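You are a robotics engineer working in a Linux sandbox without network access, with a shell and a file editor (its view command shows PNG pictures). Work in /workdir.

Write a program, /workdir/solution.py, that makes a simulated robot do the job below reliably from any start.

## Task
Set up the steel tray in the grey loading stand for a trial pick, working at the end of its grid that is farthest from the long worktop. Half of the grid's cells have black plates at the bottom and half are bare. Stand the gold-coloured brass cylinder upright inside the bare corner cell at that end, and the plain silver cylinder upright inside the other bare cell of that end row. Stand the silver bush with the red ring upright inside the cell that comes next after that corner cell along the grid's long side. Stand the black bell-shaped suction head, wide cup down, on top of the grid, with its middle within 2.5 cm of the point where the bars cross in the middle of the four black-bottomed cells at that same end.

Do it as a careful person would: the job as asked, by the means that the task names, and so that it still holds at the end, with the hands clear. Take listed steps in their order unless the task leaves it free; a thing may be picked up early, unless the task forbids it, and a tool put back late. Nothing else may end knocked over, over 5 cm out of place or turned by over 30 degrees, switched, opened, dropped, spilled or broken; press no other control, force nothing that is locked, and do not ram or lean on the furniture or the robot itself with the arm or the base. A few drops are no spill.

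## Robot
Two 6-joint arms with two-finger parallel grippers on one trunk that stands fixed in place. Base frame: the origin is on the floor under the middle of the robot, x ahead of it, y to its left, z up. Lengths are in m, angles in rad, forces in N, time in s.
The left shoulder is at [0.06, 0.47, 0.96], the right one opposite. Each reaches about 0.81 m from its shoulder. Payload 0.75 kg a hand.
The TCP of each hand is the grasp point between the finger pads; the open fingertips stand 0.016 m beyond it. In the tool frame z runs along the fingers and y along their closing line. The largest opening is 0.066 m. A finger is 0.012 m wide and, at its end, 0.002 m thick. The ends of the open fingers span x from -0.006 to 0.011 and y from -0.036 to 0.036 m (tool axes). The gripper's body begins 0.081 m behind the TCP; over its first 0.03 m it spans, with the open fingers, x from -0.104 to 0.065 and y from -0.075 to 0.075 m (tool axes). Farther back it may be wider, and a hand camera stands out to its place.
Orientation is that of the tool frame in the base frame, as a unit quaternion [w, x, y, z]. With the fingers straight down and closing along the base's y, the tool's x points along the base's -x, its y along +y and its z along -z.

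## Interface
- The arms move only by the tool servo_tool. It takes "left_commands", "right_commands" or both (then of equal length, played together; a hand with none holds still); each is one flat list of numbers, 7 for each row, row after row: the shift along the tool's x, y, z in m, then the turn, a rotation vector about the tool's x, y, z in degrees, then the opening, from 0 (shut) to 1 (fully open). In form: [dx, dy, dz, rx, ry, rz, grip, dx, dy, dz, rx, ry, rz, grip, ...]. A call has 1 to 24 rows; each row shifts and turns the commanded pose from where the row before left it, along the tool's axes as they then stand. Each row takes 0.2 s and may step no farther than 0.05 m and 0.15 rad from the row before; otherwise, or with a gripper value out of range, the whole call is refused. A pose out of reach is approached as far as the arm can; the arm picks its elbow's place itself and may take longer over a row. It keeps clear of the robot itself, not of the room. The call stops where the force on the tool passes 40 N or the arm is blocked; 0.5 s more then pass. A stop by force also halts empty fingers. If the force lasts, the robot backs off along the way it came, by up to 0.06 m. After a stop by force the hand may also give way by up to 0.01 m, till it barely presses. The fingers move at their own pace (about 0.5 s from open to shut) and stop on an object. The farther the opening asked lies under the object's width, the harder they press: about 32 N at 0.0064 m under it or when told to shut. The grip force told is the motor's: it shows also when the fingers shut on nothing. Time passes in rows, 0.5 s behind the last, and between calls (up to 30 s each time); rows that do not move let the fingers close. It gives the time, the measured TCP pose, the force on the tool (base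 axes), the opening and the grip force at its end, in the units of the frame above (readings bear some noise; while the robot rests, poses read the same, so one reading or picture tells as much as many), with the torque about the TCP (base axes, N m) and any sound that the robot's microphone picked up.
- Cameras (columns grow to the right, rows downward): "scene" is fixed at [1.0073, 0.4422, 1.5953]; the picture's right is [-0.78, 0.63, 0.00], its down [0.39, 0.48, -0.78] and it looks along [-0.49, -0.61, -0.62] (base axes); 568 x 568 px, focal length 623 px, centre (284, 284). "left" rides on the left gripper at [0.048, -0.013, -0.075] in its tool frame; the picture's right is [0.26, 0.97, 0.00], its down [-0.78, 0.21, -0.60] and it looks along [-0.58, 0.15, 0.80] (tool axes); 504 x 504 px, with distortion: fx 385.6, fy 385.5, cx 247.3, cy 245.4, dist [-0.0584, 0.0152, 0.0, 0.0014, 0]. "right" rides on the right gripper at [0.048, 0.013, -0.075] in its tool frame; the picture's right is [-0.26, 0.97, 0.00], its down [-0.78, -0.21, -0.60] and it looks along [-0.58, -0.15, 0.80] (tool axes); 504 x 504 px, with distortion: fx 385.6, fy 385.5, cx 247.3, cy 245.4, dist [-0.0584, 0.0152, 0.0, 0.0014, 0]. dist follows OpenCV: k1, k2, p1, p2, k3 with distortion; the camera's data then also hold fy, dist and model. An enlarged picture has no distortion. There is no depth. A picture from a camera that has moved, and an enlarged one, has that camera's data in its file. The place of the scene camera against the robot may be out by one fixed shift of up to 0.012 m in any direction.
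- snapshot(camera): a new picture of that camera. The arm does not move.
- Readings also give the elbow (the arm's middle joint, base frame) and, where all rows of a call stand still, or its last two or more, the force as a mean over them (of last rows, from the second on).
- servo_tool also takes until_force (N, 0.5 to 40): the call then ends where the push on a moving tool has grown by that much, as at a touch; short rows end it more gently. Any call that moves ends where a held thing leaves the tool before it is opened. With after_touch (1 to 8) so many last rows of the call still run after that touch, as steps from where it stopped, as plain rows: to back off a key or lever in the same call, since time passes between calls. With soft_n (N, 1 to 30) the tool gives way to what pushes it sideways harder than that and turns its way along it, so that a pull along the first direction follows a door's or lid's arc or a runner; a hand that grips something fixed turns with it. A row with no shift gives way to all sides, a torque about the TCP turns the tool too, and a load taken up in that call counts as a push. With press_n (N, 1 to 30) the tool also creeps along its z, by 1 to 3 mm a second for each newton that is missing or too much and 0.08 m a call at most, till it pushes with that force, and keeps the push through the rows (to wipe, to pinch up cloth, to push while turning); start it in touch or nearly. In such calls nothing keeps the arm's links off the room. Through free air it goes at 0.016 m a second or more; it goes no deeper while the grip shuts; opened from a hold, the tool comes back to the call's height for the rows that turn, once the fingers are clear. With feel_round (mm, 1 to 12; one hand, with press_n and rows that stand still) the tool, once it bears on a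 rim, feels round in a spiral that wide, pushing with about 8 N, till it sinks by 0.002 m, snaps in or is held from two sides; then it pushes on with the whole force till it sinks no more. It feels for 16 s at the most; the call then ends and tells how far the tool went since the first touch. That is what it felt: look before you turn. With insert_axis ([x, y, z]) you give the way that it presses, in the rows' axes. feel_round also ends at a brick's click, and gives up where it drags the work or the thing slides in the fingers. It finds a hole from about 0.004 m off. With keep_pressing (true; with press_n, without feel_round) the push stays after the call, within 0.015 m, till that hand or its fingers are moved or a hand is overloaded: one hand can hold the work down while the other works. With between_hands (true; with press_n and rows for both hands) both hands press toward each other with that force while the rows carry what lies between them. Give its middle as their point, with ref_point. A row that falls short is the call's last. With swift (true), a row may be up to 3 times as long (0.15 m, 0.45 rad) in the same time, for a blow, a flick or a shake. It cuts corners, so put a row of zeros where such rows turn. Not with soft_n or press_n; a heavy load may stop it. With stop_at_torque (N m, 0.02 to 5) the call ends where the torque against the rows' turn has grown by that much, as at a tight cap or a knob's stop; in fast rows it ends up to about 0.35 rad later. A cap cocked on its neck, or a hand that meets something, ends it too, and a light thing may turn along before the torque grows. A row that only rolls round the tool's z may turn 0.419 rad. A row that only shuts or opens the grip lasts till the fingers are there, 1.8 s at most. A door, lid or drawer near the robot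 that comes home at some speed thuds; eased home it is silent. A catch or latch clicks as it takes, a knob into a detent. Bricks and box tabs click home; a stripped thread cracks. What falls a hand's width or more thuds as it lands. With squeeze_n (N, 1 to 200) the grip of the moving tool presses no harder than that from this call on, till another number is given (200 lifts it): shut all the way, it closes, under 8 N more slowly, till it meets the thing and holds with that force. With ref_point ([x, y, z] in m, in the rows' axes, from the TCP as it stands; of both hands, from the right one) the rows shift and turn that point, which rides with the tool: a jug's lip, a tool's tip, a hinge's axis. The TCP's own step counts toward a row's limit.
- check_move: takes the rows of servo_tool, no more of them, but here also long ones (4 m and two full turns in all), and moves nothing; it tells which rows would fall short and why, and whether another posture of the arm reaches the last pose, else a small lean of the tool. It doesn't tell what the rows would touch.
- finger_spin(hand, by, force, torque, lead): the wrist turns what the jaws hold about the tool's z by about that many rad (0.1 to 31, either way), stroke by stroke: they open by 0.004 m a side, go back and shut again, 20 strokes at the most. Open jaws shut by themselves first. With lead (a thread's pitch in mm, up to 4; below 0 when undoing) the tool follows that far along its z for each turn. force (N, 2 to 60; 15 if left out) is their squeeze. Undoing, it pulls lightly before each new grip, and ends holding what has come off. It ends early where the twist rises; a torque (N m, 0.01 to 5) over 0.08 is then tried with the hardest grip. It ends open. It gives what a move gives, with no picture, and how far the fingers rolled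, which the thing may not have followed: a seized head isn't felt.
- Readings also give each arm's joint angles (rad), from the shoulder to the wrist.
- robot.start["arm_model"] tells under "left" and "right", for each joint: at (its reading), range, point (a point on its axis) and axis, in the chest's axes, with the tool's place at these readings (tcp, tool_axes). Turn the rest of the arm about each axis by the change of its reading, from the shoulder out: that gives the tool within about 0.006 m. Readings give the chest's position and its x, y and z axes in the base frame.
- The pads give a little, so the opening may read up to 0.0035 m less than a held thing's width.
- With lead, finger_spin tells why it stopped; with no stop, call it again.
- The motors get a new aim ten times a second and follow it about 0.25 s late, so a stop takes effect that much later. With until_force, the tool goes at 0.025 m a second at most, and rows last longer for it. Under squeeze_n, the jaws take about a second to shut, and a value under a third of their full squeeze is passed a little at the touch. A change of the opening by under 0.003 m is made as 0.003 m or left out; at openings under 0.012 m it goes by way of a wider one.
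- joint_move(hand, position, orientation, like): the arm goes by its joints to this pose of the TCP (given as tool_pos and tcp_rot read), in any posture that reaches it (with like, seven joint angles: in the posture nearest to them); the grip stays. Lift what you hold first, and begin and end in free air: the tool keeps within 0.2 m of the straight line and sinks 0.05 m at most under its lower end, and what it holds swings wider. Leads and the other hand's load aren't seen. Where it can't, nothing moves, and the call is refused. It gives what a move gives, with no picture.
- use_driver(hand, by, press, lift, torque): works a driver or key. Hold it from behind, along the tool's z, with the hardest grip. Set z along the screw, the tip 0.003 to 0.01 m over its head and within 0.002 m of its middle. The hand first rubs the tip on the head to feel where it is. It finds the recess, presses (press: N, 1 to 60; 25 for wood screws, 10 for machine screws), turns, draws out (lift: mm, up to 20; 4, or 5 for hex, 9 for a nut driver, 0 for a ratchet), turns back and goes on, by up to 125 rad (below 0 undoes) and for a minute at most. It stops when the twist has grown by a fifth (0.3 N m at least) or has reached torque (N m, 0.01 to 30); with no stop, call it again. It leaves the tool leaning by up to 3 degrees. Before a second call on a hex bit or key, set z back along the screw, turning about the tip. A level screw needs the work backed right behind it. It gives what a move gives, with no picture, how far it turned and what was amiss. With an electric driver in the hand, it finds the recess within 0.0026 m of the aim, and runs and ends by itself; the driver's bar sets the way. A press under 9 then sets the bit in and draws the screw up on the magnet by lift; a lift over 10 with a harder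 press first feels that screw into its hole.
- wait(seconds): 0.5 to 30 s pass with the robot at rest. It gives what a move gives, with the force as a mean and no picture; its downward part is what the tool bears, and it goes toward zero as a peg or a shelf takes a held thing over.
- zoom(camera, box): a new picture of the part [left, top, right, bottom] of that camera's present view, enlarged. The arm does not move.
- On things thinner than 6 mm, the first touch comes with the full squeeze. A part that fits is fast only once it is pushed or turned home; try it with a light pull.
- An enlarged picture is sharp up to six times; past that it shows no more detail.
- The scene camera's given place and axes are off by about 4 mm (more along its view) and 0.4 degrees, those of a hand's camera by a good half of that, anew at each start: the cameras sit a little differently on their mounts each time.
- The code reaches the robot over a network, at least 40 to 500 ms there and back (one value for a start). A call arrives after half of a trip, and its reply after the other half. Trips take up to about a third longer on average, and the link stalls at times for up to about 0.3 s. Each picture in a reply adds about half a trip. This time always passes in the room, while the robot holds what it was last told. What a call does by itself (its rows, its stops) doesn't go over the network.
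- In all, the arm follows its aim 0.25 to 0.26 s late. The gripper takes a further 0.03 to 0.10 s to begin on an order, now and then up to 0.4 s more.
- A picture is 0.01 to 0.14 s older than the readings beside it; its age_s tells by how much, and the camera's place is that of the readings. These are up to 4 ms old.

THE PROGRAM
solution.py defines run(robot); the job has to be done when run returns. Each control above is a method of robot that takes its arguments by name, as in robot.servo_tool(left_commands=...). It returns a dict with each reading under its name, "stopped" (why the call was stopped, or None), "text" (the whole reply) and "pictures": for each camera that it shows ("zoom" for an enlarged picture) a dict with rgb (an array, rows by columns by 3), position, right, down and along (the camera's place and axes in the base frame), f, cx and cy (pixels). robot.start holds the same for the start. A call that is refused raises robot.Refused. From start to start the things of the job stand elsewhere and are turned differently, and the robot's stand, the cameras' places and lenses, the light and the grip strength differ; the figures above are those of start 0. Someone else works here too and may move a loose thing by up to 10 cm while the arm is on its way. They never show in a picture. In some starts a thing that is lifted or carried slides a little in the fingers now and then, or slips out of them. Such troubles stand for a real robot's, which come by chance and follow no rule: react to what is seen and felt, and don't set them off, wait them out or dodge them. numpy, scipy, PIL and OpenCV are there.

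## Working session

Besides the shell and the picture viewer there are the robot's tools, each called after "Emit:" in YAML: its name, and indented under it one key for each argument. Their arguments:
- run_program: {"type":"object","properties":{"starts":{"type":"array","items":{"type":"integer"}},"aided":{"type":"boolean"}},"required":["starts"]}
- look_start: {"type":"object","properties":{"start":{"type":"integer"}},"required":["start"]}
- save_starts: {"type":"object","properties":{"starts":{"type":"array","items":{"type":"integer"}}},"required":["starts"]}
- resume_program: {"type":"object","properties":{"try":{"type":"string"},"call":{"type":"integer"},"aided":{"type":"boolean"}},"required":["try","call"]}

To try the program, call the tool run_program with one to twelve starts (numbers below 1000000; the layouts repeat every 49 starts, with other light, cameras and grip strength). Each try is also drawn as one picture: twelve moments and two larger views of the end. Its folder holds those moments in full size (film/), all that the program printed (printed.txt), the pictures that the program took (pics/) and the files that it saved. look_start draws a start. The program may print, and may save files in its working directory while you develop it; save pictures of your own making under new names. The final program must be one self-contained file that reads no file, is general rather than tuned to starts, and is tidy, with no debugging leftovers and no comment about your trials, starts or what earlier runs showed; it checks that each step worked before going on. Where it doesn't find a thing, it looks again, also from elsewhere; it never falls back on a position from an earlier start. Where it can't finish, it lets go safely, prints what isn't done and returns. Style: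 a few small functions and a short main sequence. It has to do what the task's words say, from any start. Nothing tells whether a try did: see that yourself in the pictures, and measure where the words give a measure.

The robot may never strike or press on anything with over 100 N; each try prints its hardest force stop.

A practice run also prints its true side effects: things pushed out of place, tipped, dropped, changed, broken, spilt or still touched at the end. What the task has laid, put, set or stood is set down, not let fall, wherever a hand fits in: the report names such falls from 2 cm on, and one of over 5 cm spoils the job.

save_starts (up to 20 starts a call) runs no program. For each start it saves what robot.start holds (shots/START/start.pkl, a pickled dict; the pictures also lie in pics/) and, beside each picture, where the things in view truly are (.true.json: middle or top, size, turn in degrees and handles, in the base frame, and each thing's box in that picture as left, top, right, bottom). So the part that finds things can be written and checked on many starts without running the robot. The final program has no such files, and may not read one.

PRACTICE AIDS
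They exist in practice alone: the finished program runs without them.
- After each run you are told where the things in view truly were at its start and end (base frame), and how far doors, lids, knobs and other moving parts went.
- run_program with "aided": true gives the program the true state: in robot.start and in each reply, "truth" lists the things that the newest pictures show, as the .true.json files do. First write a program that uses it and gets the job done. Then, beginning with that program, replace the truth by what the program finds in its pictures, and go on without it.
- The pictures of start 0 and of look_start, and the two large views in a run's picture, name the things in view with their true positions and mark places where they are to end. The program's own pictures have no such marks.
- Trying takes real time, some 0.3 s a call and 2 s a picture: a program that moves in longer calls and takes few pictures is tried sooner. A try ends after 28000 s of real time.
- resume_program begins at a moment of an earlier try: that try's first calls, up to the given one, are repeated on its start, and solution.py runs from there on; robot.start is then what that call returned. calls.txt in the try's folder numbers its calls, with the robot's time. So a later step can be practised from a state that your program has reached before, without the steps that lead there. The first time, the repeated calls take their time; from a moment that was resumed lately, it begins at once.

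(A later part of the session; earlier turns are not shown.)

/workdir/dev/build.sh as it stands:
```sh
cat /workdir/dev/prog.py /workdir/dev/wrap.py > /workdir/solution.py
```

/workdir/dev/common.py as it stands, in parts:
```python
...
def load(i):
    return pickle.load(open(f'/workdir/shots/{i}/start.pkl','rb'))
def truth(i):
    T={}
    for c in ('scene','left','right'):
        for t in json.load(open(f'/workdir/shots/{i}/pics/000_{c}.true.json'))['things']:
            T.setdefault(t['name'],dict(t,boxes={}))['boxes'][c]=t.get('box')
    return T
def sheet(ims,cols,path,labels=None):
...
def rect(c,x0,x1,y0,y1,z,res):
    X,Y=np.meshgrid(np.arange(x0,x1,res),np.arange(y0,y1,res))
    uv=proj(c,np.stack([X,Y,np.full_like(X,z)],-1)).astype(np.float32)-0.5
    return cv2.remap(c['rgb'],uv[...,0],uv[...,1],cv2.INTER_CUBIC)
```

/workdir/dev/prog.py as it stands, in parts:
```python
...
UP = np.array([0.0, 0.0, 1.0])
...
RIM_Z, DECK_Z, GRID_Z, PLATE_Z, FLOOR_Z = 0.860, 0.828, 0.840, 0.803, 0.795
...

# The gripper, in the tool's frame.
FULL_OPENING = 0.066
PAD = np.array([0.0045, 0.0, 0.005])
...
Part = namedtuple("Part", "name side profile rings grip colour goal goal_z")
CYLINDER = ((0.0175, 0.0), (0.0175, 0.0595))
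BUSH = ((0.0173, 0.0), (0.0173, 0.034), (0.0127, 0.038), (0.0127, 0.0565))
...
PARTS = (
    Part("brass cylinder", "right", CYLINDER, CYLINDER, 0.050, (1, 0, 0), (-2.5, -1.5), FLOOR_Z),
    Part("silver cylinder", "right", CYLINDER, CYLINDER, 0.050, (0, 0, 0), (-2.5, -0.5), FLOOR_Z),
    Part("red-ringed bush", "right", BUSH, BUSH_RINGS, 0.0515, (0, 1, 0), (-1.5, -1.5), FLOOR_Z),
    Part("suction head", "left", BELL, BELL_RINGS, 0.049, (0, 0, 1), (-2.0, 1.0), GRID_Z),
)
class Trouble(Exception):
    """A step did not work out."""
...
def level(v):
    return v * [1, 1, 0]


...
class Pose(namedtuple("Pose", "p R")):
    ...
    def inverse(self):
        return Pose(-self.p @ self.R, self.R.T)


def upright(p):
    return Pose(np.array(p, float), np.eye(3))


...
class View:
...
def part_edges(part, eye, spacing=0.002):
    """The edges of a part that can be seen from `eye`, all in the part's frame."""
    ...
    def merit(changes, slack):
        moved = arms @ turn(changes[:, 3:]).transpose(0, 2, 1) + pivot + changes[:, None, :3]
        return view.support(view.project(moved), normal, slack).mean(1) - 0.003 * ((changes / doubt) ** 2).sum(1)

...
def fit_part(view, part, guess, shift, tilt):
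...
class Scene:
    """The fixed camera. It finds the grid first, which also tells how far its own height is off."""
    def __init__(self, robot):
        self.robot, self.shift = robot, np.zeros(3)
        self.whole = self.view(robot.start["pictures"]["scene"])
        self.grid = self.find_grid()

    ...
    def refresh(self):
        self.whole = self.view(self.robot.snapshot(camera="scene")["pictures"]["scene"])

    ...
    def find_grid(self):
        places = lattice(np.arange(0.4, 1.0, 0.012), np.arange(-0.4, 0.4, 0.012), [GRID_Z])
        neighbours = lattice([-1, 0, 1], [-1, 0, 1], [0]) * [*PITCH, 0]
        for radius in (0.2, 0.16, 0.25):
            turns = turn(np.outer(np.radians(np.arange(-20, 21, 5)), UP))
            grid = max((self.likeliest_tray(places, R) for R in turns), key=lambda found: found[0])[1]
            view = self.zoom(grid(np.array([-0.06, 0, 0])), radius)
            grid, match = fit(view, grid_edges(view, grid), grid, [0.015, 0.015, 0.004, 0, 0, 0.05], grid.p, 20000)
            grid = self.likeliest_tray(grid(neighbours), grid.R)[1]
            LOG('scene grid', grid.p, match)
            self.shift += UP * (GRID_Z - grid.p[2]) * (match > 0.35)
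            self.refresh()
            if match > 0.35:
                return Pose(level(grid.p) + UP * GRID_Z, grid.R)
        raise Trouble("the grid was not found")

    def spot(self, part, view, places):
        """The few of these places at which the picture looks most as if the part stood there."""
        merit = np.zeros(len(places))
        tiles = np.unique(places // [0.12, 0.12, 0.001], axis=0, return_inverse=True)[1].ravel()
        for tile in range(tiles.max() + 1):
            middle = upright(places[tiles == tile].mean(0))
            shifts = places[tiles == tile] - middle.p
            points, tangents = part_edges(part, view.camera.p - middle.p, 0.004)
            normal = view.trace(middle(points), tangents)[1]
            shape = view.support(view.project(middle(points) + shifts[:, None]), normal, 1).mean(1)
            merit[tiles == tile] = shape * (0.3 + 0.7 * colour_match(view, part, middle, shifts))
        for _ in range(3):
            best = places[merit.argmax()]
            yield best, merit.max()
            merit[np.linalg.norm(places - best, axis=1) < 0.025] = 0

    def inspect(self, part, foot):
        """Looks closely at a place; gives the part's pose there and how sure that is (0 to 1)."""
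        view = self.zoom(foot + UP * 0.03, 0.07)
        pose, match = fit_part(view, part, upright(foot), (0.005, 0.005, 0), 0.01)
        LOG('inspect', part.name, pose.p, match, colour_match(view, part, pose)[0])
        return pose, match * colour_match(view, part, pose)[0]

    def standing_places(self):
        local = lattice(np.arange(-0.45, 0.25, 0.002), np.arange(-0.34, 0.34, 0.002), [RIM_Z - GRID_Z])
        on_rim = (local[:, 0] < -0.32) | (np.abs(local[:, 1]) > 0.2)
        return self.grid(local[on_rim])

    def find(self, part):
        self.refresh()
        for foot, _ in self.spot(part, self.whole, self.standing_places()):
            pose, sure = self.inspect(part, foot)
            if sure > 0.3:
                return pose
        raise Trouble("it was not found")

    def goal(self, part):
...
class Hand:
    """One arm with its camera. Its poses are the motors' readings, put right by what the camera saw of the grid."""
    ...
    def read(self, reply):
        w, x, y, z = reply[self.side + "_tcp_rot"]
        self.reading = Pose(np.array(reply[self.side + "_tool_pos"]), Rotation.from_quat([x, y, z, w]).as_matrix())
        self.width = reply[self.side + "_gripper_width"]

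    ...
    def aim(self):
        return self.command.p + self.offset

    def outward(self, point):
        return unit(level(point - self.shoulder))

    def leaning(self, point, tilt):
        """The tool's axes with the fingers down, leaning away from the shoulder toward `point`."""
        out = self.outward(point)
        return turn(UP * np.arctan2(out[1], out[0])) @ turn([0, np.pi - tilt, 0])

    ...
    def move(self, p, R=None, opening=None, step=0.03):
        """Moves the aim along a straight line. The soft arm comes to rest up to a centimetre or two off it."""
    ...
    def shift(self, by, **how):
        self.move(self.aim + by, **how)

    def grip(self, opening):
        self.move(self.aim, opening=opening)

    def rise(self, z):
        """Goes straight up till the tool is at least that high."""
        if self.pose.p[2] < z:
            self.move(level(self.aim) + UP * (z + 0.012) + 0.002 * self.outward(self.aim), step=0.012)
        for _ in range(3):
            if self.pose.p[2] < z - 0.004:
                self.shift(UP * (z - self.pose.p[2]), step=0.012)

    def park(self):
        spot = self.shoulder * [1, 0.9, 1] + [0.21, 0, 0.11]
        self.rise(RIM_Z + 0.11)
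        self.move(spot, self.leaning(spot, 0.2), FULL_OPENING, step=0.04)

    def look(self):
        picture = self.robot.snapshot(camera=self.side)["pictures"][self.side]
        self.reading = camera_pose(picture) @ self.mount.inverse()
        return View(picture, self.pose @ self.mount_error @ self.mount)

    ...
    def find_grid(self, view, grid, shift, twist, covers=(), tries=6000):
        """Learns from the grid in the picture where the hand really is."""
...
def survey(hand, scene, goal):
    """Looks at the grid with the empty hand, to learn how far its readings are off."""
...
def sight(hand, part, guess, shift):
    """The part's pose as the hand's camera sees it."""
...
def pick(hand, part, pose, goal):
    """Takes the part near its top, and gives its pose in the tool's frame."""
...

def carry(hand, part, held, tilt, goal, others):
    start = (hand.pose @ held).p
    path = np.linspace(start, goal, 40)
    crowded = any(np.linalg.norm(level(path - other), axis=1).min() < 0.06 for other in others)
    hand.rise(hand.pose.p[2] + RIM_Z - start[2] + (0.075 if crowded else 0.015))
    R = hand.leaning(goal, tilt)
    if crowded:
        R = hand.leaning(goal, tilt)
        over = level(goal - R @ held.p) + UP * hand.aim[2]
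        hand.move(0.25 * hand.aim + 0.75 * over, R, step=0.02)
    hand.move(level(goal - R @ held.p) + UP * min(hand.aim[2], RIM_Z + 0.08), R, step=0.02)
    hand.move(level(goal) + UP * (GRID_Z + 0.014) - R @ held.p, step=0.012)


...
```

```bash
cd /workdir/dev && cp prog.py prog_v1.py && python3 - <<'E'
s=open('prog.py').read()

s=s.replace('''    def find(self, part):
        self.refresh()
        for foot, _ in self.spot(part, self.whole, self.standing_places()):
            pose, sure = self.inspect(part, foot)
            if sure > 0.3:
                return pose
        raise Trouble("it was not found")
''','''    def find(self, part):
        """Where the part stands, or None."""
        found = [self.inspect(part, foot) for foot in self.spot(part, self.whole, self.standing_places())]
        pose, sure = max(found, key=lambda item: item[1])
        return pose if sure > 0.3 else None
''')
s=s.replace('''        for _ in range(3):
            best = places[merit.argmax()]
            yield best, merit.max()
''','''        enough = 0.6 * merit.max()
        for _ in range(3):
            best = places[merit.argmax()]
            if merit.max() >= enough:
                yield best
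''')
old=s[s.index("def carry("):]
new='''def plan_route(scene, part, start, goal, others):
    """Places for the part's foot on its way: low over the stand, clear of its open corners and of the other parts."""
    def sampled(corners):
        legs = [np.linspace(a, b, int(np.linalg.norm(b - a) / 0.005) + 2)[1:] for a, b in zip(corners, corners[1:])]
        return np.vstack([corners[0], *legs])

    def ground(points):
        x, y, _ = scene.grid.inverse()(points).T
        reach = part.profile[0][0] + 0.012
        height = np.where((x < RIM_INNER[0] + reach) | (np.abs(y) > RIM_INNER[1] - reach), RIM_Z, GRID_Z)
        for other in others:
            near = np.linalg.norm(level(points - other), axis=1) < reach + 0.024
            height = np.maximum(height, near * (other[2] + HEIGHT))
        return height

    def cost(points):
        x, y, _ = scene.grid.inverse()(points).T
        hole = (x > RIM_INNER[0] - 0.015) & (np.abs(y) < RIM_INNER[1] + 0.025) & (np.abs(y) > 0.07)
        hole &= x < -0.285 + 0.55 * (np.abs(y) - 0.07)
        return (1 + 6 * hole + 15 * (ground(points) > RIM_Z)).sum()

    gates = scene.grid(GATES * [1, 1 if part.side == "left" else -1, 1])
    routes = [sampled(level(np.array([start, *via, goal]))) for n in range(3) for via in itertools.permutations(gates, n)]
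    points = min(routes, key=cost)
    height = ground(points)
    stops = np.linspace(0, len(points) - 1, len(points) // 11 + 2).astype(int)
    around = zip(np.r_[0, stops[:-1]], stops, np.r_[stops[1:], stops[-1]])
    return [points[k] + UP * (height[before:after + 1].max() + 0.01) for before, k, after in around]


def carry(hand, held, tilt, route):
    hand.rise(hand.pose.p[2] + route[0][2] - (hand.pose @ held).p[2])
    for place in route[1:]:
        R = hand.leaning(place, tilt)
        by = place - R @ held.p - hand.pose.p
        # Friction holds a rising arm below its aim, and lets go of it as soon as the arm reaches outward.
        if by @ hand.outward(place) > 0.005 and by[2] < 0.01:
            by[2] -= max(hand.aim[2] - hand.pose.p[2] - 0.004, 0)
        hand.shift(by, R=R, step=0.016)
        LOG('carry', (hand.pose @ held).p - place, place, hand.pose.p[2] - hand.aim[2])


def set_down(hand, scene, part, held, goal):
    """Lines the part up over its goal, lowers it till it stands, and lets go."""
    view = hand.look()
    pose, match = fit_part(view, part, hand.pose @ held, 0.005, 0.08)
    LOG('inhand', (hand.pose.inverse() @ pose).p - held.p, match)
    if match < 0.3:
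        raise Trouble("it is not seen in the fingers")
    held = hand.pose.inverse() @ pose
    hand.find_grid(view, scene.grid, 0.003, 0.02, [pose(part_edges(part, pose.inverse()(view.camera.p))[0])])
    drop = (hand.pose @ held).p[2] - goal[2]
    for height in np.arange(0.005, drop - 0.003, 0.012)[::-1]:
        miss = goal + UP * height - (hand.pose @ held)(UP * 0.03) + UP * 0.03
        hand.shift(miss, step=0.008)
        LOG('down', (hand.pose @ held).p - goal, height, hand.pose.p[2] - hand.aim[2])
    lag = hand.pose.p[2] - hand.aim[2]
    for _ in range(8):
        hand.shift(-UP * 0.004)
        LOG('touch', (hand.pose @ held).p - goal, hand.pose.p[2] - hand.aim[2])
        if hand.pose.p[2] - hand.aim[2] > lag + 0.0045:
            break
    hand.move(level(hand.aim) + UP * (hand.pose.p[2] - 0.002))
    hand.grip(2 * part.profile[-1][0] + 0.008)
    hand.rise(hand.pose.p[2] + 0.035)
    hand.shift(UP * 0.005 - 0.05 * hand.outward(goal), opening=FULL_OPENING)
    pose = sight(hand, part, upright(goal), 0.004)


def run(robot):
    hands = {side: Hand(robot, side) for side in ("left", "right")}
    for hand in hands.values():
        hand.park()
    scene = Scene(robot)
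    for k, part in enumerate(PARTS):
        hand, goal = hands[part.side], scene.goal(part)
        for attempt in range(3):
            try:
                scene.refresh()
                others = [scene.find(other) for other in PARTS[k + 1:] if other.side == part.side]
                others = [other.p for other in others if other] + [scene.goal(other) for other in PARTS[:k]]
                pose = scene.find(part)
                if not pose:
                    raise Trouble("it was not found")
                if not hand.surveyed:
                    survey(hand, scene, goal)
                held, tilt = pick(hand, part, pose, goal)
                carry(hand, held, tilt, plan_route(scene, part, (hand.pose @ held).p, goal, others))
                set_down(hand, scene, part, held, goal)
                hand.park()
                break
            except Trouble as trouble:
                print(part.name, str(trouble)[:70])
                LOG('TROUBLE', part.name, str(trouble))
                hand.grip(FULL_OPENING)
                hand.park()
    for part in PARTS:
        scene.inspect(part, scene.goal(part))
'''
s=s.replace(old,new)
s=s.replace('''        self.whole = self.view(robot.start["pictures"]["scene"])
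''','''        self.refresh()
''')
s=s.replace('''
# The gripper, in the tool's frame.''','''
# In that frame: the inner edges of the rim, and places on the rim by which a route can pass its open corners.
RIM_INNER = (-0.335, 0.21)
GATES = np.array([[-0.365, 0.055, 0], [-0.365, 0.25, 0], [-0.2, 0.245, 0], [-0.14, 0.245, 0], [-0.06, 0.2, 0]])

# The gripper, in the tool's frame.''')
s=s.replace('''CYLINDER = (''','''HEIGHT = 0.06
CYLINDER = (''')
open('prog.py','w').write(s)
E
cat > t10.py <<'E'
from common import *
import prog
from prog import *
N={'brass cylinder':'brass blank','silver cylinder':'aluminium blank','red-ringed bush':'red-ringed short bush','suction head':'suction head'}
s=load(19); T=truth(19); g=np.array(T['steel cell grid']['centre']); res=0.0008
base=rect(s['pictures']['scene'],g[0]-0.48,g[0]+0.12,g[1]-0.38,g[1]+0.38,0.85,res).copy()
ims=[base.copy(),base.copy()]
md=[]
for i in range(49):
    T=truth(i); g=np.array(T['steel cell grid']['centre']); sc=Scene.__new__(Scene); sc.grid=upright(level(g)+[0,0.002,GRID_Z])
    P=[level(np.array(T[N[p.name]]['centre']))+UP*RIM_Z for p in PARTS]
    md.append(min(np.linalg.norm(P[a]-P[b]) for a in range(3) for b in range(a)))
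    for k,p in enumerate(PARTS):
        r=np.array(plan_route(sc,p,P[k],sc.goal(p),P[k+1:]+[sc.goal(o) for o in PARTS[:k]]))
        if r[:,2].max()>0.88: print(i,p.name,r[:,2].round(3))
        uv=((r-g)[:,:2]+[0.48,0.38])/res
        cv2.polylines(ims[k in (1,2)],[uv.astype(np.int32)],False,[(255,200,0),(0,0,255),(255,0,0),(0,255,0)][k],1)
print(np.sort(md)[:12].round(3))
sheet(ims,2,'/workdir/view/a.png')
E
python3 t10.py
```

```text
38 silver cylinder [0.93  0.93  0.93  0.93  0.865 0.865 0.865]
48 brass cylinder [0.87 0.87 0.87 0.87 0.93 0.93 0.93 0.87 0.85]
[0.062 0.064 0.069 0.071 0.071 0.074 0.076 0.078 0.079 0.079 0.079 0.082]
```

View /workdir/view/a.png

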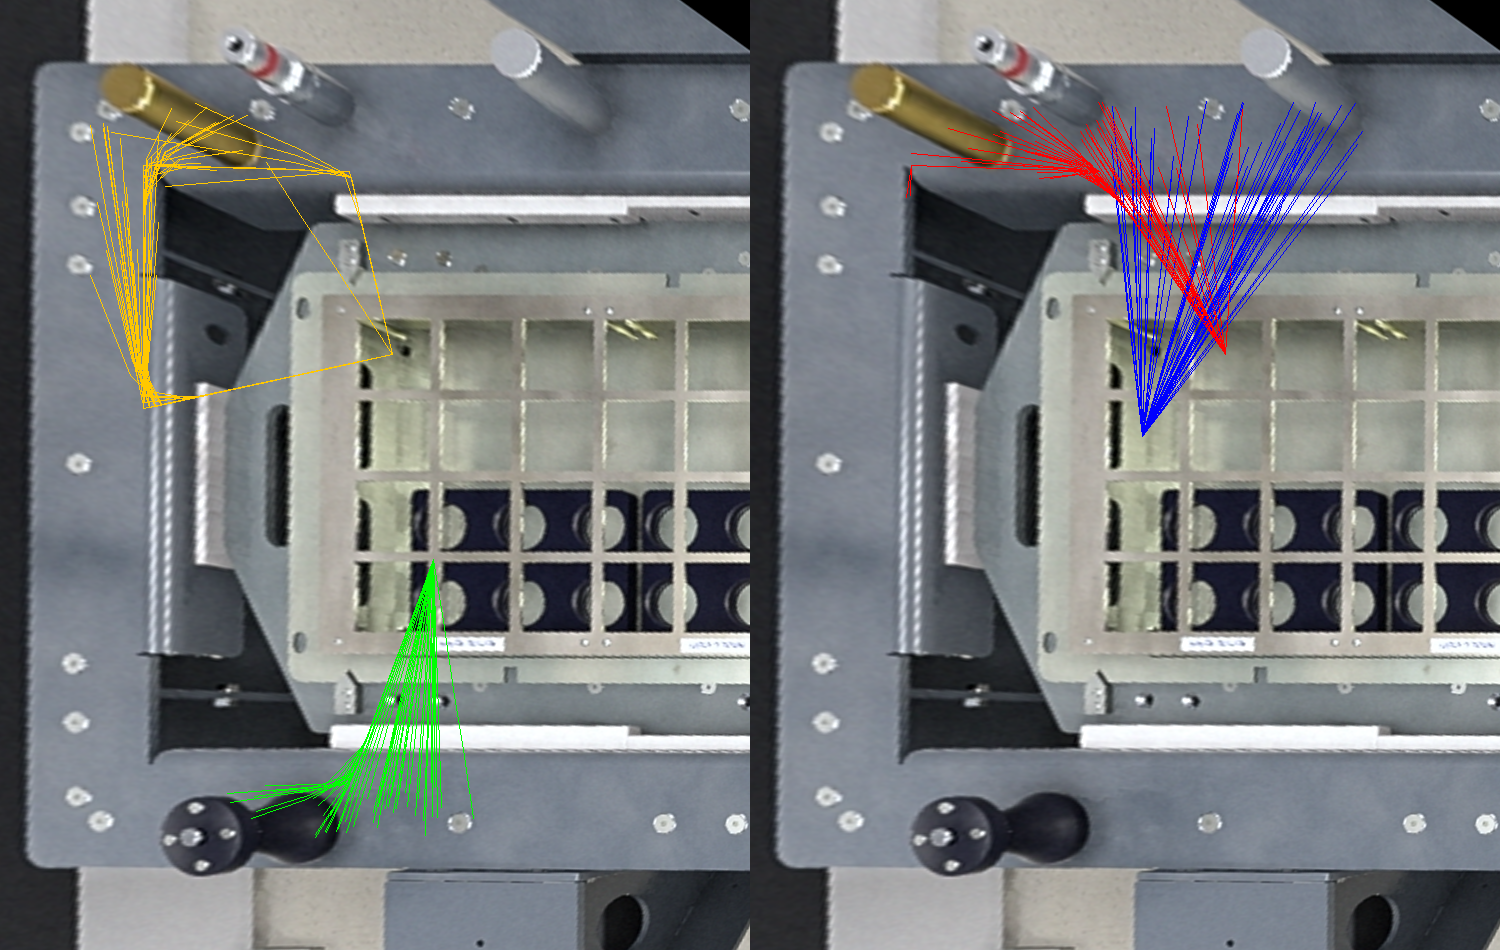

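```bash
cd /workdir/dev && sed -i 's/^GATES = .*/GATES = np.array([[-0.378, 0.05, 0], [-0.378, 0.265, 0], [-0.2, 0.258, 0], [-0.14, 0.258, 0], [-0.06, 0.2, 0]])/; s/< reach + 0.024/< reach + 0.028/' prog.py && python3 t10.py && sh build.sh && cat > summ.py <<'E'
import sys,glob,pickle,re,numpy as np
G={'brass blank':(-.166,-.096,.825),'aluminium blank':(-.166,-.031,.825),'red-ringed short bush':(-.099,-.096,.824),'suction head':(-.133,.069,.870)}
for d in sorted(sum((glob.glob('/workdir/runs/%s_*'%a) for a in sys.argv[1:]),[]),key=lambda s:(s.split('/')[-1][:3],int(s.split('start')[-1]))):
    try: L=pickle.load(open(d+'/log.pkl','rb'))
    except Exception as e: print(d,e); continue
    T=L[-1][3]; out=d.split('/')[-1]
    if 'steel cell grid' in T:
        g=np.array(T['steel cell grid']['centre'])*[1,1,0]
        for n,o in G.items():
            if n in T: out+=' %s t%s'%(((np.array(T[n]['centre'])-g-o)*1000).round().astype(int),T[n].get('tilt'))
    print(out)
    for l in open(d+'/log.txt'):
        if re.search('TROUBLE|STOP|Traceback|Error',l): print('    ',l.strip()[:130])
E
```

```text
22 brass cylinder [0.87 0.87 0.87 0.93 0.93 0.93 0.87 0.85]
38 silver cylinder [0.93 0.93 0.93 0.87 0.87 0.87 0.87 0.87 0.87 0.87 0.87 0.87 0.87 0.87
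 0.85 0.85]
[0.062 0.064 0.069 0.071 0.071 0.074 0.076 0.078 0.079 0.079 0.079 0.082]
```

Emit:
run_program:
  starts: [1,3,4,5,6,7,8,9,10,11,12,13]
  aided: true

```text
start 1: the program ran to its end; ended at 187 s after 149 calls; force stops 0; side effects: none; picture: runs/012_start1/film.png
truly, at the start (base frame, m): red-ringed short bush middle [0.496, -0.329, 0.889], turned 121.0 degrees; second outer open grid cell top [0.599, -0.148, 0.795], turned 90.0 degrees; aluminium blank middle [0.695, -0.295, 0.89], turned 39.0 degrees; first inner open grid cell top [0.532, -0.083, 0.795], turned 90.0 degrees; brass blank middle [0.34, -0.289, 0.89], turned 40.0 degrees; first outer open grid cell top [0.532, -0.148, 0.795], turned 90.0 degrees; suction head middle [0.537, 0.207, 0.89], turned 40.0 degrees; steel cell grid middle [0.698, -0.052, 0.817], turned 90.0 degrees; vent button middle [0.537, 0.207, 0.922], slid to -0.0 (shut 0.0, open 0.003); black nest plate middle [0.599, 0.013, 0.8], turned 90.0 degrees
truly, at the end (base frame, m): red-ringed short bush middle [0.603, -0.147, 0.824], turned 136.0 degrees; second outer open grid cell top [0.599, -0.148, 0.795], turned 90.0 degrees; aluminium blank middle [0.536, -0.082, 0.825], turned 63.0 degrees; first inner open grid cell top [0.532, -0.083, 0.795], turned 90.0 degrees; brass blank middle [0.534, -0.147, 0.825], turned 43.0 degrees; first outer open grid cell top [0.532, -0.148, 0.795], turned 90.0 degrees; suction head middle [0.568, 0.014, 0.87], turned 27.0 degrees; steel cell grid middle [0.697, -0.052, 0.817], turned 90.0 degrees
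truly, parts that move: vent button slides from 0 (shut) to 3 (open) mm: -0 at the start, -0 to -0 on the way, -0 at the end; sliding carrier plate slides from 0 (shut) to 240 (open) mm: 0 at the start, 0 to 0 on the way, 0 at the end

start 3: the program ran to its end; ended at 174 s after 139 calls; force stops 0; side effects: none; picture: runs/012_start3/film.png
truly, at the start (base frame, m): red-ringed short bush middle [0.5, -0.239, 0.889], turned -87.0 degrees; second outer open grid cell top [0.649, -0.098, 0.795], turned 90.0 degrees; aluminium blank middle [0.573, -0.281, 0.89], turned -129.0 degrees; first inner open grid cell top [0.582, -0.033, 0.795], turned 90.0 degrees; brass blank middle [0.433, -0.262, 0.89], turned 25.0 degrees; first outer open grid cell top [0.582, -0.098, 0.795], turned 90.0 degrees; suction head middle [0.519, 0.257, 0.89], turned 4.0 degrees; steel cell grid middle [0.748, -0.002, 0.817], turned 90.0 degrees; vent button middle [0.519, 0.257, 0.922], slid to -0.0 (shut 0.0, open 0.003)
truly, at the end (base frame, m): red-ringed short bush middle [0.5, -0.239, 0.889], turned -87.0 degrees; second outer open grid cell top [0.649, -0.098, 0.795], turned 90.0 degrees; aluminium blank middle [0.585, -0.033, 0.825], turned -109.0 degrees; first inner open grid cell top [0.582, -0.033, 0.795], turned 90.0 degrees; brass blank middle [0.585, -0.097, 0.825], turned 32.0 degrees; first outer open grid cell top [0.582, -0.098, 0.795], turned 90.0 degrees; suction head middle [0.618, 0.062, 0.87], turned -6.0 degrees; steel cell grid middle [0.748, -0.001, 0.817], turned 90.0 degrees
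truly, parts that move: vent button slides from 0 (shut) to 3 (open) mm: -0 at the start, -0 to -0 on the way, -0 at the end; sliding carrier plate slides from 0 (shut) to 240 (open) mm: 0 at the start, 0 to 0 on the way, 0 at the end
red-ringed bush it was not found
red-ringed bush it was not found
red-ringed bush it was not found

start 4: the program ran to its end; ended at 199 s after 158 calls; force stops 0; side effects: none; picture: runs/012_start4/film.png
truly, at the start (base frame, m): red-ringed short bush middle [0.438, -0.261, 0.889], turned -7.0 degrees; second outer open grid cell top [0.599, -0.098, 0.795], turned 90.0 degrees; aluminium blank middle [0.539, -0.271, 0.89], turned 23.0 degrees; brass blank middle [0.314, -0.271, 0.89], turned 134.0 degrees; suction head middle [0.597, 0.273, 0.89], turned 74.0 degrees; steel cell grid middle [0.698, -0.002, 0.817], turned 90.0 degrees; vent button middle [0.597, 0.273, 0.922], slid to -0.0 (shut 0.0, open 0.003); black nest plate middle [0.599, 0.063, 0.8], turned 90.0 degrees
truly, at the end (base frame, m): red-ringed short bush middle [0.599, -0.095, 0.824], turned -2.0 degrees; aluminium blank middle [0.533, -0.031, 0.825], turned 43.0 degrees; first inner open grid cell top [0.532, -0.033, 0.795], turned 90.0 degrees; brass blank middle [0.532, -0.098, 0.825], turned 138.0 degrees; first outer open grid cell top [0.532, -0.098, 0.795], turned 90.0 degrees; suction head middle [0.572, 0.066, 0.87], turned 58.0 degrees; steel cell grid middle [0.698, -0.001, 0.817], turned 90.0 degrees
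truly, parts that move: vent button slides from 0 (shut) to 3 (open) mm: -0 at the start, -0 to -0 on the way, -0 at the end; sliding carrier plate slides from 0 (shut) to 240 (open) mm: 0 at the start, 0 to 0 on the way, 0 at the end

start 5: the program ran to its end; ended at 228 s after 169 calls; force stops 0; side effects: none; picture: runs/012_start5/film.png
truly, at the start (base frame, m): red-ringed short bush middle [0.498, -0.204, 0.889], turned 114.0 degrees; second outer open grid cell top [0.599, -0.048, 0.795], turned 90.0 degrees; aluminium blank middle [0.672, -0.218, 0.89], turned -152.0 degrees; first inner open grid cell top [0.532, 0.017, 0.795], turned 90.0 degrees; brass blank middle [0.412, -0.212, 0.89], turned 7.0 degrees; first outer open grid cell top [0.532, -0.048, 0.795], turned 90.0 degrees; suction head middle [0.558, 0.336, 0.89], turned -120.0 degrees; steel cell grid middle [0.698, 0.048, 0.817], turned 90.0 degrees; vent button middle [0.558, 0.336, 0.922], slid to -0.0 (shut 0.0, open 0.003); black nest plate middle [0.599, 0.113, 0.8], turned 90.0 degrees
truly, at the end (base frame, m): red-ringed short bush middle [0.599, -0.047, 0.824], turned 120.0 degrees; second outer open grid cell top [0.599, -0.048, 0.795], turned 90.0 degrees; aluminium blank middle [0.53, 0.016, 0.825], turned -127.0 degrees; first inner open grid cell top [0.532, 0.017, 0.795], turned 90.0 degrees; brass blank middle [0.532, -0.047, 0.825], turned -4.0 degrees; suction head middle [0.569, 0.113, 0.87], turned -140.0 degrees; steel cell grid middle [0.697, 0.048, 0.817], turned 90.0 degrees
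truly, parts that move: vent button slides from 0 (shut) to 3 (open) mm: -0 at the start, -0 to -0 on the way, -0 at the end; sliding carrier plate slides from 0 (shut) to 240 (open) mm: 0 at the start, 0 to 0 on the way, 0 at the end
brass cylinder it is not where it was expected

start 6: the program ran to its end; ended at 242 s after 162 calls; force stops 0; side effects: none; picture: runs/012_start6/film.png
truly, at the start (base frame, m): red-ringed short bush middle [0.612, -0.244, 0.889], turned -103.0 degrees; second outer open grid cell top [0.599, -0.048, 0.795], turned 90.0 degrees; aluminium blank middle [0.555, -0.189, 0.89], turned 93.0 degrees; first inner open grid cell top [0.532, 0.017, 0.795], turned 90.0 degrees; brass blank middle [0.336, -0.102, 0.89], turned 38.0 degrees; suction head middle [0.423, 0.318, 0.89], turned 65.0 degrees; steel cell grid middle [0.698, 0.049, 0.817], turned 90.0 degrees; vent button middle [0.423, 0.318, 0.922], slid to -0.0 (shut 0.0, open 0.003); black nest plate middle [0.599, 0.114, 0.8], turned 90.0 degrees
truly, at the end (base frame, m): red-ringed short bush middle [0.601, -0.047, 0.824], turned -86.0 degrees; second outer open grid cell top [0.599, -0.048, 0.795], turned 90.0 degrees; aluminium blank middle [0.535, 0.019, 0.825], turned 110.0 degrees; first inner open grid cell top [0.532, 0.017, 0.795], turned 90.0 degrees; brass blank middle [0.535, -0.045, 0.825], turned 18.0 degrees; first outer open grid cell top [0.532, -0.048, 0.795], turned 90.0 degrees; suction head middle [0.569, 0.11, 0.87], turned 52.0 degrees; steel cell grid middle [0.697, 0.048, 0.817], turned 90.0 degrees
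truly, parts that move: vent button slides from 0 (shut) to 3 (open) mm: -0 at the start, -0 to -0 on the way, -0 at the end; sliding carrier plate slides from 0 (shut) to 240 (open) mm: 0 at the start, 0 to 0 on the way, 0 at the end
brass cylinder it is not where it was expected

start 7: the program ran to its end; ended at 233 s after 173 calls; force stops 0; side effects: none; picture: runs/012_start7/film.png
truly, at the start (base frame, m): red-ringed short bush middle [0.528, -0.253, 0.889], turned -177.0 degrees; second outer open grid cell top [0.649, -0.098, 0.795], turned 90.0 degrees; aluminium blank middle [0.65, -0.246, 0.89], turned -36.0 degrees; first inner open grid cell top [0.582, -0.033, 0.795], turned 90.0 degrees; brass blank middle [0.416, -0.247, 0.89], turned -73.0 degrees; first outer open grid cell top [0.582, -0.098, 0.795], turned 90.0 degrees; suction head middle [0.579, 0.264, 0.89], turned -103.0 degrees; steel cell grid middle [0.748, -0.001, 0.817], turned 90.0 degrees; vent button middle [0.579, 0.264, 0.922], slid to -0.0 (shut 0.0, open 0.003)
truly, at the end (base frame, m): red-ringed short bush middle [0.649, -0.097, 0.824], turned -167.0 degrees; second outer open grid cell top [0.649, -0.098, 0.795], turned 90.0 degrees; aluminium blank middle [0.586, -0.03, 0.825], turned -17.0 degrees; first inner open grid cell top [0.582, -0.033, 0.795], turned 90.0 degrees; brass blank middle [0.584, -0.095, 0.825], turned -63.0 degrees; first outer open grid cell top [0.582, -0.098, 0.795], turned 90.0 degrees; suction head middle [0.618, 0.061, 0.87], turned -118.0 degrees; steel cell grid middle [0.747, -0.002, 0.817], turned 90.0 degrees
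truly, parts that move: vent button slides from 0 (shut) to 3 (open) mm: -0 at the start, -0 to -0 on the way, -0 at the end; sliding carrier plate slides from 0 (shut) to 240 (open) mm: 0 at the start, 0 to 0 on the way, 0 at the end
brass cylinder it is not where it was expected

start 8: the program ran to its end; ended at 255 s after 163 calls; force stops 0; side effects: none; picture: runs/012_start8/film.png
truly, at the start (base frame, m): red-ringed short bush middle [0.506, -0.277, 0.889], turned -166.0 degrees; second outer open grid cell top [0.649, -0.098, 0.795], turned 90.0 degrees; aluminium blank middle [0.592, -0.279, 0.89], turned 145.0 degrees; brass blank middle [0.366, -0.221, 0.89], turned -16.0 degrees; suction head middle [0.551, 0.279, 0.89], turned 166.0 degrees; steel cell grid middle [0.748, -0.002, 0.817], turned 90.0 degrees; vent button middle [0.551, 0.279, 0.922], slid to -0.0 (shut 0.0, open 0.003)
truly, at the end (base frame, m): red-ringed short bush middle [0.648, -0.098, 0.824], turned -158.0 degrees; second outer open grid cell top [0.649, -0.098, 0.795], turned 90.0 degrees; aluminium blank middle [0.582, -0.031, 0.825], turned 162.0 degrees; first inner open grid cell top [0.582, -0.033, 0.795], turned 90.0 degrees; brass blank middle [0.576, -0.101, 0.825], turned -27.0 degrees; first outer open grid cell top [0.582, -0.098, 0.795], turned 90.0 degrees; suction head middle [0.617, 0.059, 0.87], turned 152.0 degrees; steel cell grid middle [0.748, -0.001, 0.817], turned 90.0 degrees
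truly, parts that move: vent button slides from 0 (shut) to 3 (open) mm: -0 at the start, -0 to -0 on the way, -0 at the end; sliding carrier plate slides from 0 (shut) to 240 (open) mm: 0 at the start, 0 to 0 on the way, 0 at the end

start 9: the program ran to its end; ended at 177 s after 147 calls; force stops 0; side effects: none; picture: runs/012_start9/film.png
truly, at the start (base frame, m): red-ringed short bush middle [0.498, -0.243, 0.889], turned 151.0 degrees; second outer open grid cell top [0.649, -0.098, 0.795], turned 90.0 degrees; aluminium blank middle [0.662, -0.299, 0.89], turned -143.0 degrees; first inner open grid cell top [0.582, -0.033, 0.795], turned 90.0 degrees; brass blank middle [0.433, -0.295, 0.89], turned -117.0 degrees; first outer open grid cell top [0.582, -0.098, 0.795], turned 90.0 degrees; suction head middle [0.562, 0.258, 0.89], turned -148.0 degrees; steel cell grid middle [0.748, -0.001, 0.817], turned 90.0 degrees; vent button middle [0.562, 0.258, 0.922], slid to -0.0 (shut 0.0, open 0.003)
truly, at the end (base frame, m): red-ringed short bush middle [0.65, -0.096, 0.824], turned 155.0 degrees; second outer open grid cell top [0.649, -0.098, 0.795], turned 90.0 degrees; aluminium blank middle [0.584, -0.031, 0.825], turned -118.0 degrees; first inner open grid cell top [0.582, -0.033, 0.795], turned 90.0 degrees; brass blank middle [0.583, -0.096, 0.825], turned -107.0 degrees; first outer open grid cell top [0.582, -0.098, 0.795], turned 90.0 degrees; suction head middle [0.562, 0.258, 0.89], turned -148.0 degrees; steel cell grid middle [0.748, -0.001, 0.817], turned 90.0 degrees; vent button middle [0.562, 0.258, 0.922], slid to -0.0 (shut 0.0, open 0.003)
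truly, parts that move: vent button slides from 0 (shut) to 3 (open) mm: -0 at the start, -0 to -0 on the way, -0 at the end; sliding carrier plate slides from 0 (shut) to 240 (open) mm: 0 at the start, 0 to 0 on the way, 0 at the end
suction head it was not found
suction head it was not found
suction head it was not found

start 10: the program ran to its end; ended at 220 s after 160 calls; force stops 0; side effects: none; picture: runs/012_start10/film.png
truly, at the start (base frame, m): red-ringed short bush middle [0.482, -0.276, 0.889], turned -43.0 degrees; second outer open grid cell top [0.599, -0.098, 0.795], turned 90.0 degrees; aluminium blank middle [0.658, -0.293, 0.89], turned -1.0 degrees; brass blank middle [0.304, -0.28, 0.89], turned -105.0 degrees; first outer open grid cell top [0.532, -0.098, 0.795], turned 90.0 degrees; suction head middle [0.468, 0.256, 0.89], turned 160.0 degrees; steel cell grid middle [0.698, -0.001, 0.817], turned 90.0 degrees; vent button middle [0.468, 0.256, 0.922], slid to -0.0 (shut 0.0, open 0.003); black nest plate middle [0.599, 0.064, 0.8], turned 90.0 degrees
truly, at the end (base frame, m): red-ringed short bush middle [0.601, -0.097, 0.824], turned -32.0 degrees; second outer open grid cell top [0.599, -0.098, 0.795], turned 90.0 degrees; aluminium blank middle [0.533, -0.031, 0.825], turned 26.0 degrees; first inner open grid cell top [0.532, -0.033, 0.795], turned 90.0 degrees; brass blank middle [0.534, -0.096, 0.825], turned -105.0 degrees; first outer open grid cell top [0.532, -0.098, 0.795], turned 90.0 degrees; suction head middle [0.566, 0.064, 0.87], turned 151.0 degrees; steel cell grid middle [0.698, -0.001, 0.817], turned 90.0 degrees
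truly, parts that move: vent button slides from 0 (shut) to 3 (open) mm: -0 at the start, -0 to -0 on the way, -0 at the end; sliding carrier plate slides from 0 (shut) to 240 (open) mm: 0 at the start, 0 to 0 on the way, 0 at the end; gauge carriage slides from 0 (shut) to 85 (open) mm: 0 at the start, 0 to 0 on the way, 0 at the end

start 11: the program ran to its end; ended at 258 s after 174 calls; force stops 0; side effects: none; picture: runs/012_start11/film.png
truly, at the start (base frame, m): red-ringed short bush middle [0.418, -0.277, 0.889], turned 88.0 degrees; second outer open grid cell top [0.599, -0.098, 0.795], turned 90.0 degrees; aluminium blank middle [0.508, -0.297, 0.89], turned -150.0 degrees; brass blank middle [0.343, -0.162, 0.89], turned 62.0 degrees; suction head middle [0.47, 0.286, 0.89], turned -110.0 degrees; steel cell grid middle [0.698, -0.002, 0.817], turned 90.0 degrees; vent button middle [0.47, 0.286, 0.922], slid to -0.0 (shut 0.0, open 0.003); black nest plate middle [0.599, 0.063, 0.8], turned 90.0 degrees
truly, at the end (base frame, m): red-ringed short bush middle [0.464, -0.263, 0.889], turned 90.0 degrees; aluminium blank middle [0.532, -0.032, 0.825], turned -128.0 degrees; first inner open grid cell top [0.532, -0.033, 0.795], turned 90.0 degrees; brass blank middle [0.533, -0.097, 0.825], turned 53.0 degrees; suction head middle [0.568, 0.065, 0.87], turned -125.0 degrees; steel cell grid middle [0.698, -0.002, 0.817], turned 90.0 degrees
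truly, parts that move: vent button slides from 0 (shut) to 3 (open) mm: -0 at the start, -0 to -0 on the way, -0 at the end; sliding carrier plate slides from 0 (shut) to 240 (open) mm: 0 at the start, 0 to 0 on the way, 0 at the end
red-ringed bush stopped in row 3 (right hand): the held thing left the tool; the comma
red-ringed bush stopped in row 4 (right hand): the held thing left the tool; the comma
red-ringed bush stopped in row 3 (right hand): the held thing left the tool; the comma

start 12: the program ran to its end; ended at 245 s after 158 calls; force stops 0; side effects: none; picture: runs/012_start12/film.png
truly, at the start (base frame, m): red-ringed short bush middle [0.486, -0.249, 0.889], turned 91.0 degrees; second outer open grid cell top [0.599, -0.098, 0.795], turned 90.0 degrees; aluminium blank middle [0.658, -0.262, 0.89], turned 102.0 degrees; brass blank middle [0.39, -0.284, 0.89], turned 57.0 degrees; first outer open grid cell top [0.532, -0.098, 0.795], turned 90.0 degrees; suction head middle [0.479, 0.284, 0.89], turned -166.0 degrees; steel cell grid middle [0.698, -0.002, 0.817], turned 90.0 degrees; vent button middle [0.479, 0.284, 0.922], slid to -0.0 (shut 0.0, open 0.003); black nest plate middle [0.599, 0.063, 0.8], turned 90.0 degrees
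truly, at the end (base frame, m): red-ringed short bush middle [0.602, -0.099, 0.824], turned 99.0 degrees; second outer open grid cell top [0.599, -0.098, 0.795], turned 90.0 degrees; aluminium blank middle [0.534, -0.031, 0.825], turned 125.0 degrees; first inner open grid cell top [0.532, -0.033, 0.795], turned 90.0 degrees; brass blank middle [0.533, -0.097, 0.825], turned 67.0 degrees; first outer open grid cell top [0.532, -0.098, 0.795], turned 90.0 degrees; suction head middle [0.568, 0.062, 0.87], turned 176.0 degrees; steel cell grid middle [0.696, -0.003, 0.817], turned 90.0 degrees
truly, parts that move: vent button slides from 0 (shut) to 3 (open) mm: -0 at the start, -0 to -0 on the way, -0 at the end; sliding carrier plate slides from 0 (shut) to 240 (open) mm: 0 at the start, 0 to 0 on the way, 0 at the end

start 13: the program ran to its end; ended at 288 s after 173 calls; force stops 0; side effects: none; picture: runs/012_start13/film.png
truly, at the start (base frame, m): red-ringed short bush middle [0.503, -0.273, 0.889], turned 20.0 degrees; second outer open grid cell top [0.599, -0.098, 0.795], turned 90.0 degrees; aluminium blank middle [0.642, -0.282, 0.89], turned -95.0 degrees; brass blank middle [0.345, -0.273, 0.89], turned 54.0 degrees; first outer open grid cell top [0.532, -0.098, 0.795], turned 90.0 degrees; suction head middle [0.419, 0.274, 0.89], turned 111.0 degrees; steel cell grid middle [0.698, -0.001, 0.817], turned 90.0 degrees; vent button middle [0.419, 0.274, 0.922], slid to -0.0 (shut 0.0, open 0.003); black nest plate middle [0.599, 0.064, 0.8], turned 90.0 degrees
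truly, at the end (base frame, m): red-ringed short bush middle [0.603, -0.095, 0.824], turned 30.0 degrees; second outer open grid cell top [0.599, -0.098, 0.795], turned 90.0 degrees; aluminium blank middle [0.534, -0.032, 0.825], turned -72.0 degrees; first inner open grid cell top [0.532, -0.033, 0.795], turned 90.0 degrees; brass blank middle [0.534, -0.095, 0.825], turned 58.0 degrees; first outer open grid cell top [0.532, -0.098, 0.795], turned 90.0 degrees; suction head middle [0.567, 0.067, 0.87], turned 100.0 degrees; steel cell grid middle [0.697, -0.001, 0.817], turned 90.0 degrees
truly, parts that move: vent button slides from 0 (shut) to 3 (open) mm: -0 at the start, -0 to -0 on the way, -0 at the end; sliding carrier plate slides from 0 (shut) to 240 (open) mm: 0 at the start, 0 to 0 on the way, 0 at the end
silver cylinder it is not where it was expected
```

```bash
cd /workdir && python3 dev/summ.py 012 | grep -v "^    " ; grep -h "inspect red" runs/012_start3/log.txt | head -8; grep -h "inspect suc" runs/012_start9/log.txt | head -3;  grep -n -B14 -A1 "STOP" runs/012_start11/log.txt | cut -c1-130
```

```text
012_start1 [3 1 0] t0 [5 1 0] t0 [5 1 0] t0 [ 4 -3  0] t0
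012_start3 [3 0 0] t0 [ 3 -1  0] t0 [-149 -142   65] t0 [ 3 -6  0] t0
012_start4 [ 0 -1  0] t0 [1 1 0] t0 [0 2 0] t0 [ 7 -2  0] t0
012_start5 [1 1 0] t0 [-1 -1  0] t0 [1 1 0] t0 [ 5 -4  0] t0
012_start6 [4 3 0] t0 [4 2 0] t0 [3 1 0] t0 [ 5 -7  0] t0
012_start7 [3 3 0] t0 [5 3 0] t0 [1 1 0] t0 [ 4 -6  0] t0
012_start8 [-6 -4  0] t0 [0 1 0] t0 [-1 -1  0] t0 [ 2 -9  0] t0
012_start9 [1 1 0] t0 [2 1 0] t0 [1 1 0] t0 [-53 190  20] t0
012_start10 [2 1 0] t0 [1 1 0] t0 [2 0 0] t0 [ 1 -4  0] t0
012_start11 [1 1 0] t0 [0 1 0] t0 [-135 -165   65] t0 [ 3 -2  0] t0
012_start12 [3 2 0] t0 [4 3 0] t0 [5 0 0] t0 [ 5 -4  0] t0
012_start13 [3 2 0] t0 [3 0 0] t0 [5 2 0] t0 [ 3 -1  0] t0
   4.2 #11 inspect red-ringed bush [ 0.498 -0.242  0.86 ] 0.5056 0.2713
  68.4 #55 inspect red-ringed bush [ 0.498 -0.242  0.86 ] 0.4732 0.2369
 116.1 #94 inspect red-ringed bush [ 0.498 -0.242  0.86 ] 0.4745 0.2564
 119.8 #98 inspect red-ringed bush [ 0.498 -0.242  0.86 ] 0.4859 0.2269
 124.0 #102 inspect red-ringed bush [ 0.498 -0.242  0.86 ] 0.4686 0.2219
 170.7 #139 inspect red-ringed bush [ 0.638 -0.092  0.795] 0.0498 0
 162.4 #134 inspect suction head [0.555 0.264 0.86 ] 0.6016 0.4032
 166.2 #138 inspect suction head [0.555 0.263 0.86 ] 0.6057 0.4391
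 169.8 #142 inspect suction head [0.555 0.263 0.86 ] 0.6002 0.4301
80- 114.8 #78    truth aluminium [0.53, -0.034, 0.827] 0
81- 114.8 #79 touch [-0.  -0.5  1. ] 0.00344
82- 115.8 #79    truth aluminium [0.53, -0.033, 0.825] 1
83- 115.8 #80 touch [ 0.6  0.  -1. ] 0.00544
84- 116.7 #81 touch [ 1.4  1.  -1.2] 0.00924
85- 123.5 #87 sight silver cylinder [1.4 2.7 1.8] [-1.599 -1.967] 0.4585 1
86- 130.9 #92 inspect red-ringed bush [ 0.41  -0.274  0.86 ] 0.5141 1
87- 137.1 #95 sight red-ringed bush [-0.   1.5  0.3] [1.428 0.585] 0.6764 1
88- 139.8 #97 sight red-ringed bush [ 0.5  0.6 -0.7] [1.162 0.214] 0.6086 1
89- 144.5 #100 miss [-1.5 -0.6  0.4] 28
90- 145.7 #102 sight red-ringed bush [ 0.1  0.8 -0. ] [0.637 0.917] 0.5933 1
91- 145.7 #102 held [ 0.8  0.  -0.3] 0.0248
92- 148.3 #102    truth red-ringe [0.415, -0.277, 0.898] 2
93- 150.3 #103    truth red-ringe [0.434, -0.274, 0.889] 0
94: 150.3 #103 STOP stopped in row 3 (right hand): the held thing left the tool; the commanded pose is now the measured one
95- 150.3 #104 TROUBLE red-ringed bush stopped in row 3 (right hand): the held thing left the tool; the commanded pose is now the 
96- 155.6 #109 inspect red-ringed bush [ 0.426 -0.271  0.86 ] 0.491 0.9642
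97- 162.2 #112 sight red-ringed bush [-0.3  1.5  0.5] [1.464 0.689] 0.7062 1
98- 164.8 #114 sight red-ringed bush [ 0.3  0.7 -0.8] [1.203 0.271] 0.5938 1
99- 169.7 #117 miss [-2.7 -1.3 -1.3] 28
100- 171.4 #117    truth red-ringe [0.433, -0.272, 0.889] 0
101- 171.4 #119 sight red-ringed bush [ 0.3  2.1 -0.1] [ 0.474 -0.088] 0.5836 1
102- 171.4 #119 held [ 3.2 -0.   0.6] 0.0248
103- 174.1 #119    truth red-ringe [0.429, -0.273, 0.898] 2
104- 176.2 #120    truth red-ringe [0.446, -0.267, 0.889] 0
105: 176.2 #120 STOP stopped in row 4 (right hand): the held thing left the tool; the commanded pose is now the measured one
106- 176.2 #121 TROUBLE red-ringed bush stopped in row 4 (right hand): the held thing left the tool; the commanded pose is now the
107- 181.5 #126 inspect red-ringed bush [ 0.438 -0.264  0.86 ] 0.5173 0.9398
108- 187.8 #129 sight red-ringed bush [-0.5  1.5 -0.1] [1.354 0.567] 0.6593 1
109- 190.6 #131 sight red-ringed bush [ 0.4  0.7 -0.2] [1.047 0.183] 0.6009 1
110- 193.3 #132 miss [-0.6  0.9  0.8] 28
111- 194.4 #134 sight red-ringed bush [ 1.3  0.9 -0.4] [ 0.694 -0.252] 0.5347 1
112- 194.4 #134 held [-0.1 -0.   0.5] 0.0248
113- 197.1 #134    truth red-ringe [0.445, -0.266, 0.898] 2
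114- 199.0 #135    truth red-ringe [0.464, -0.263, 0.889] 0
115: 199.0 #135 STOP stopped in row 3 (right hand): the held thing left the tool; the commanded pose is now the measured one
116- 199.0 #136 TROUBLE red-ringed bush stopped in row 3 (right hand): the held thing left the tool; the commanded pose is now the
```

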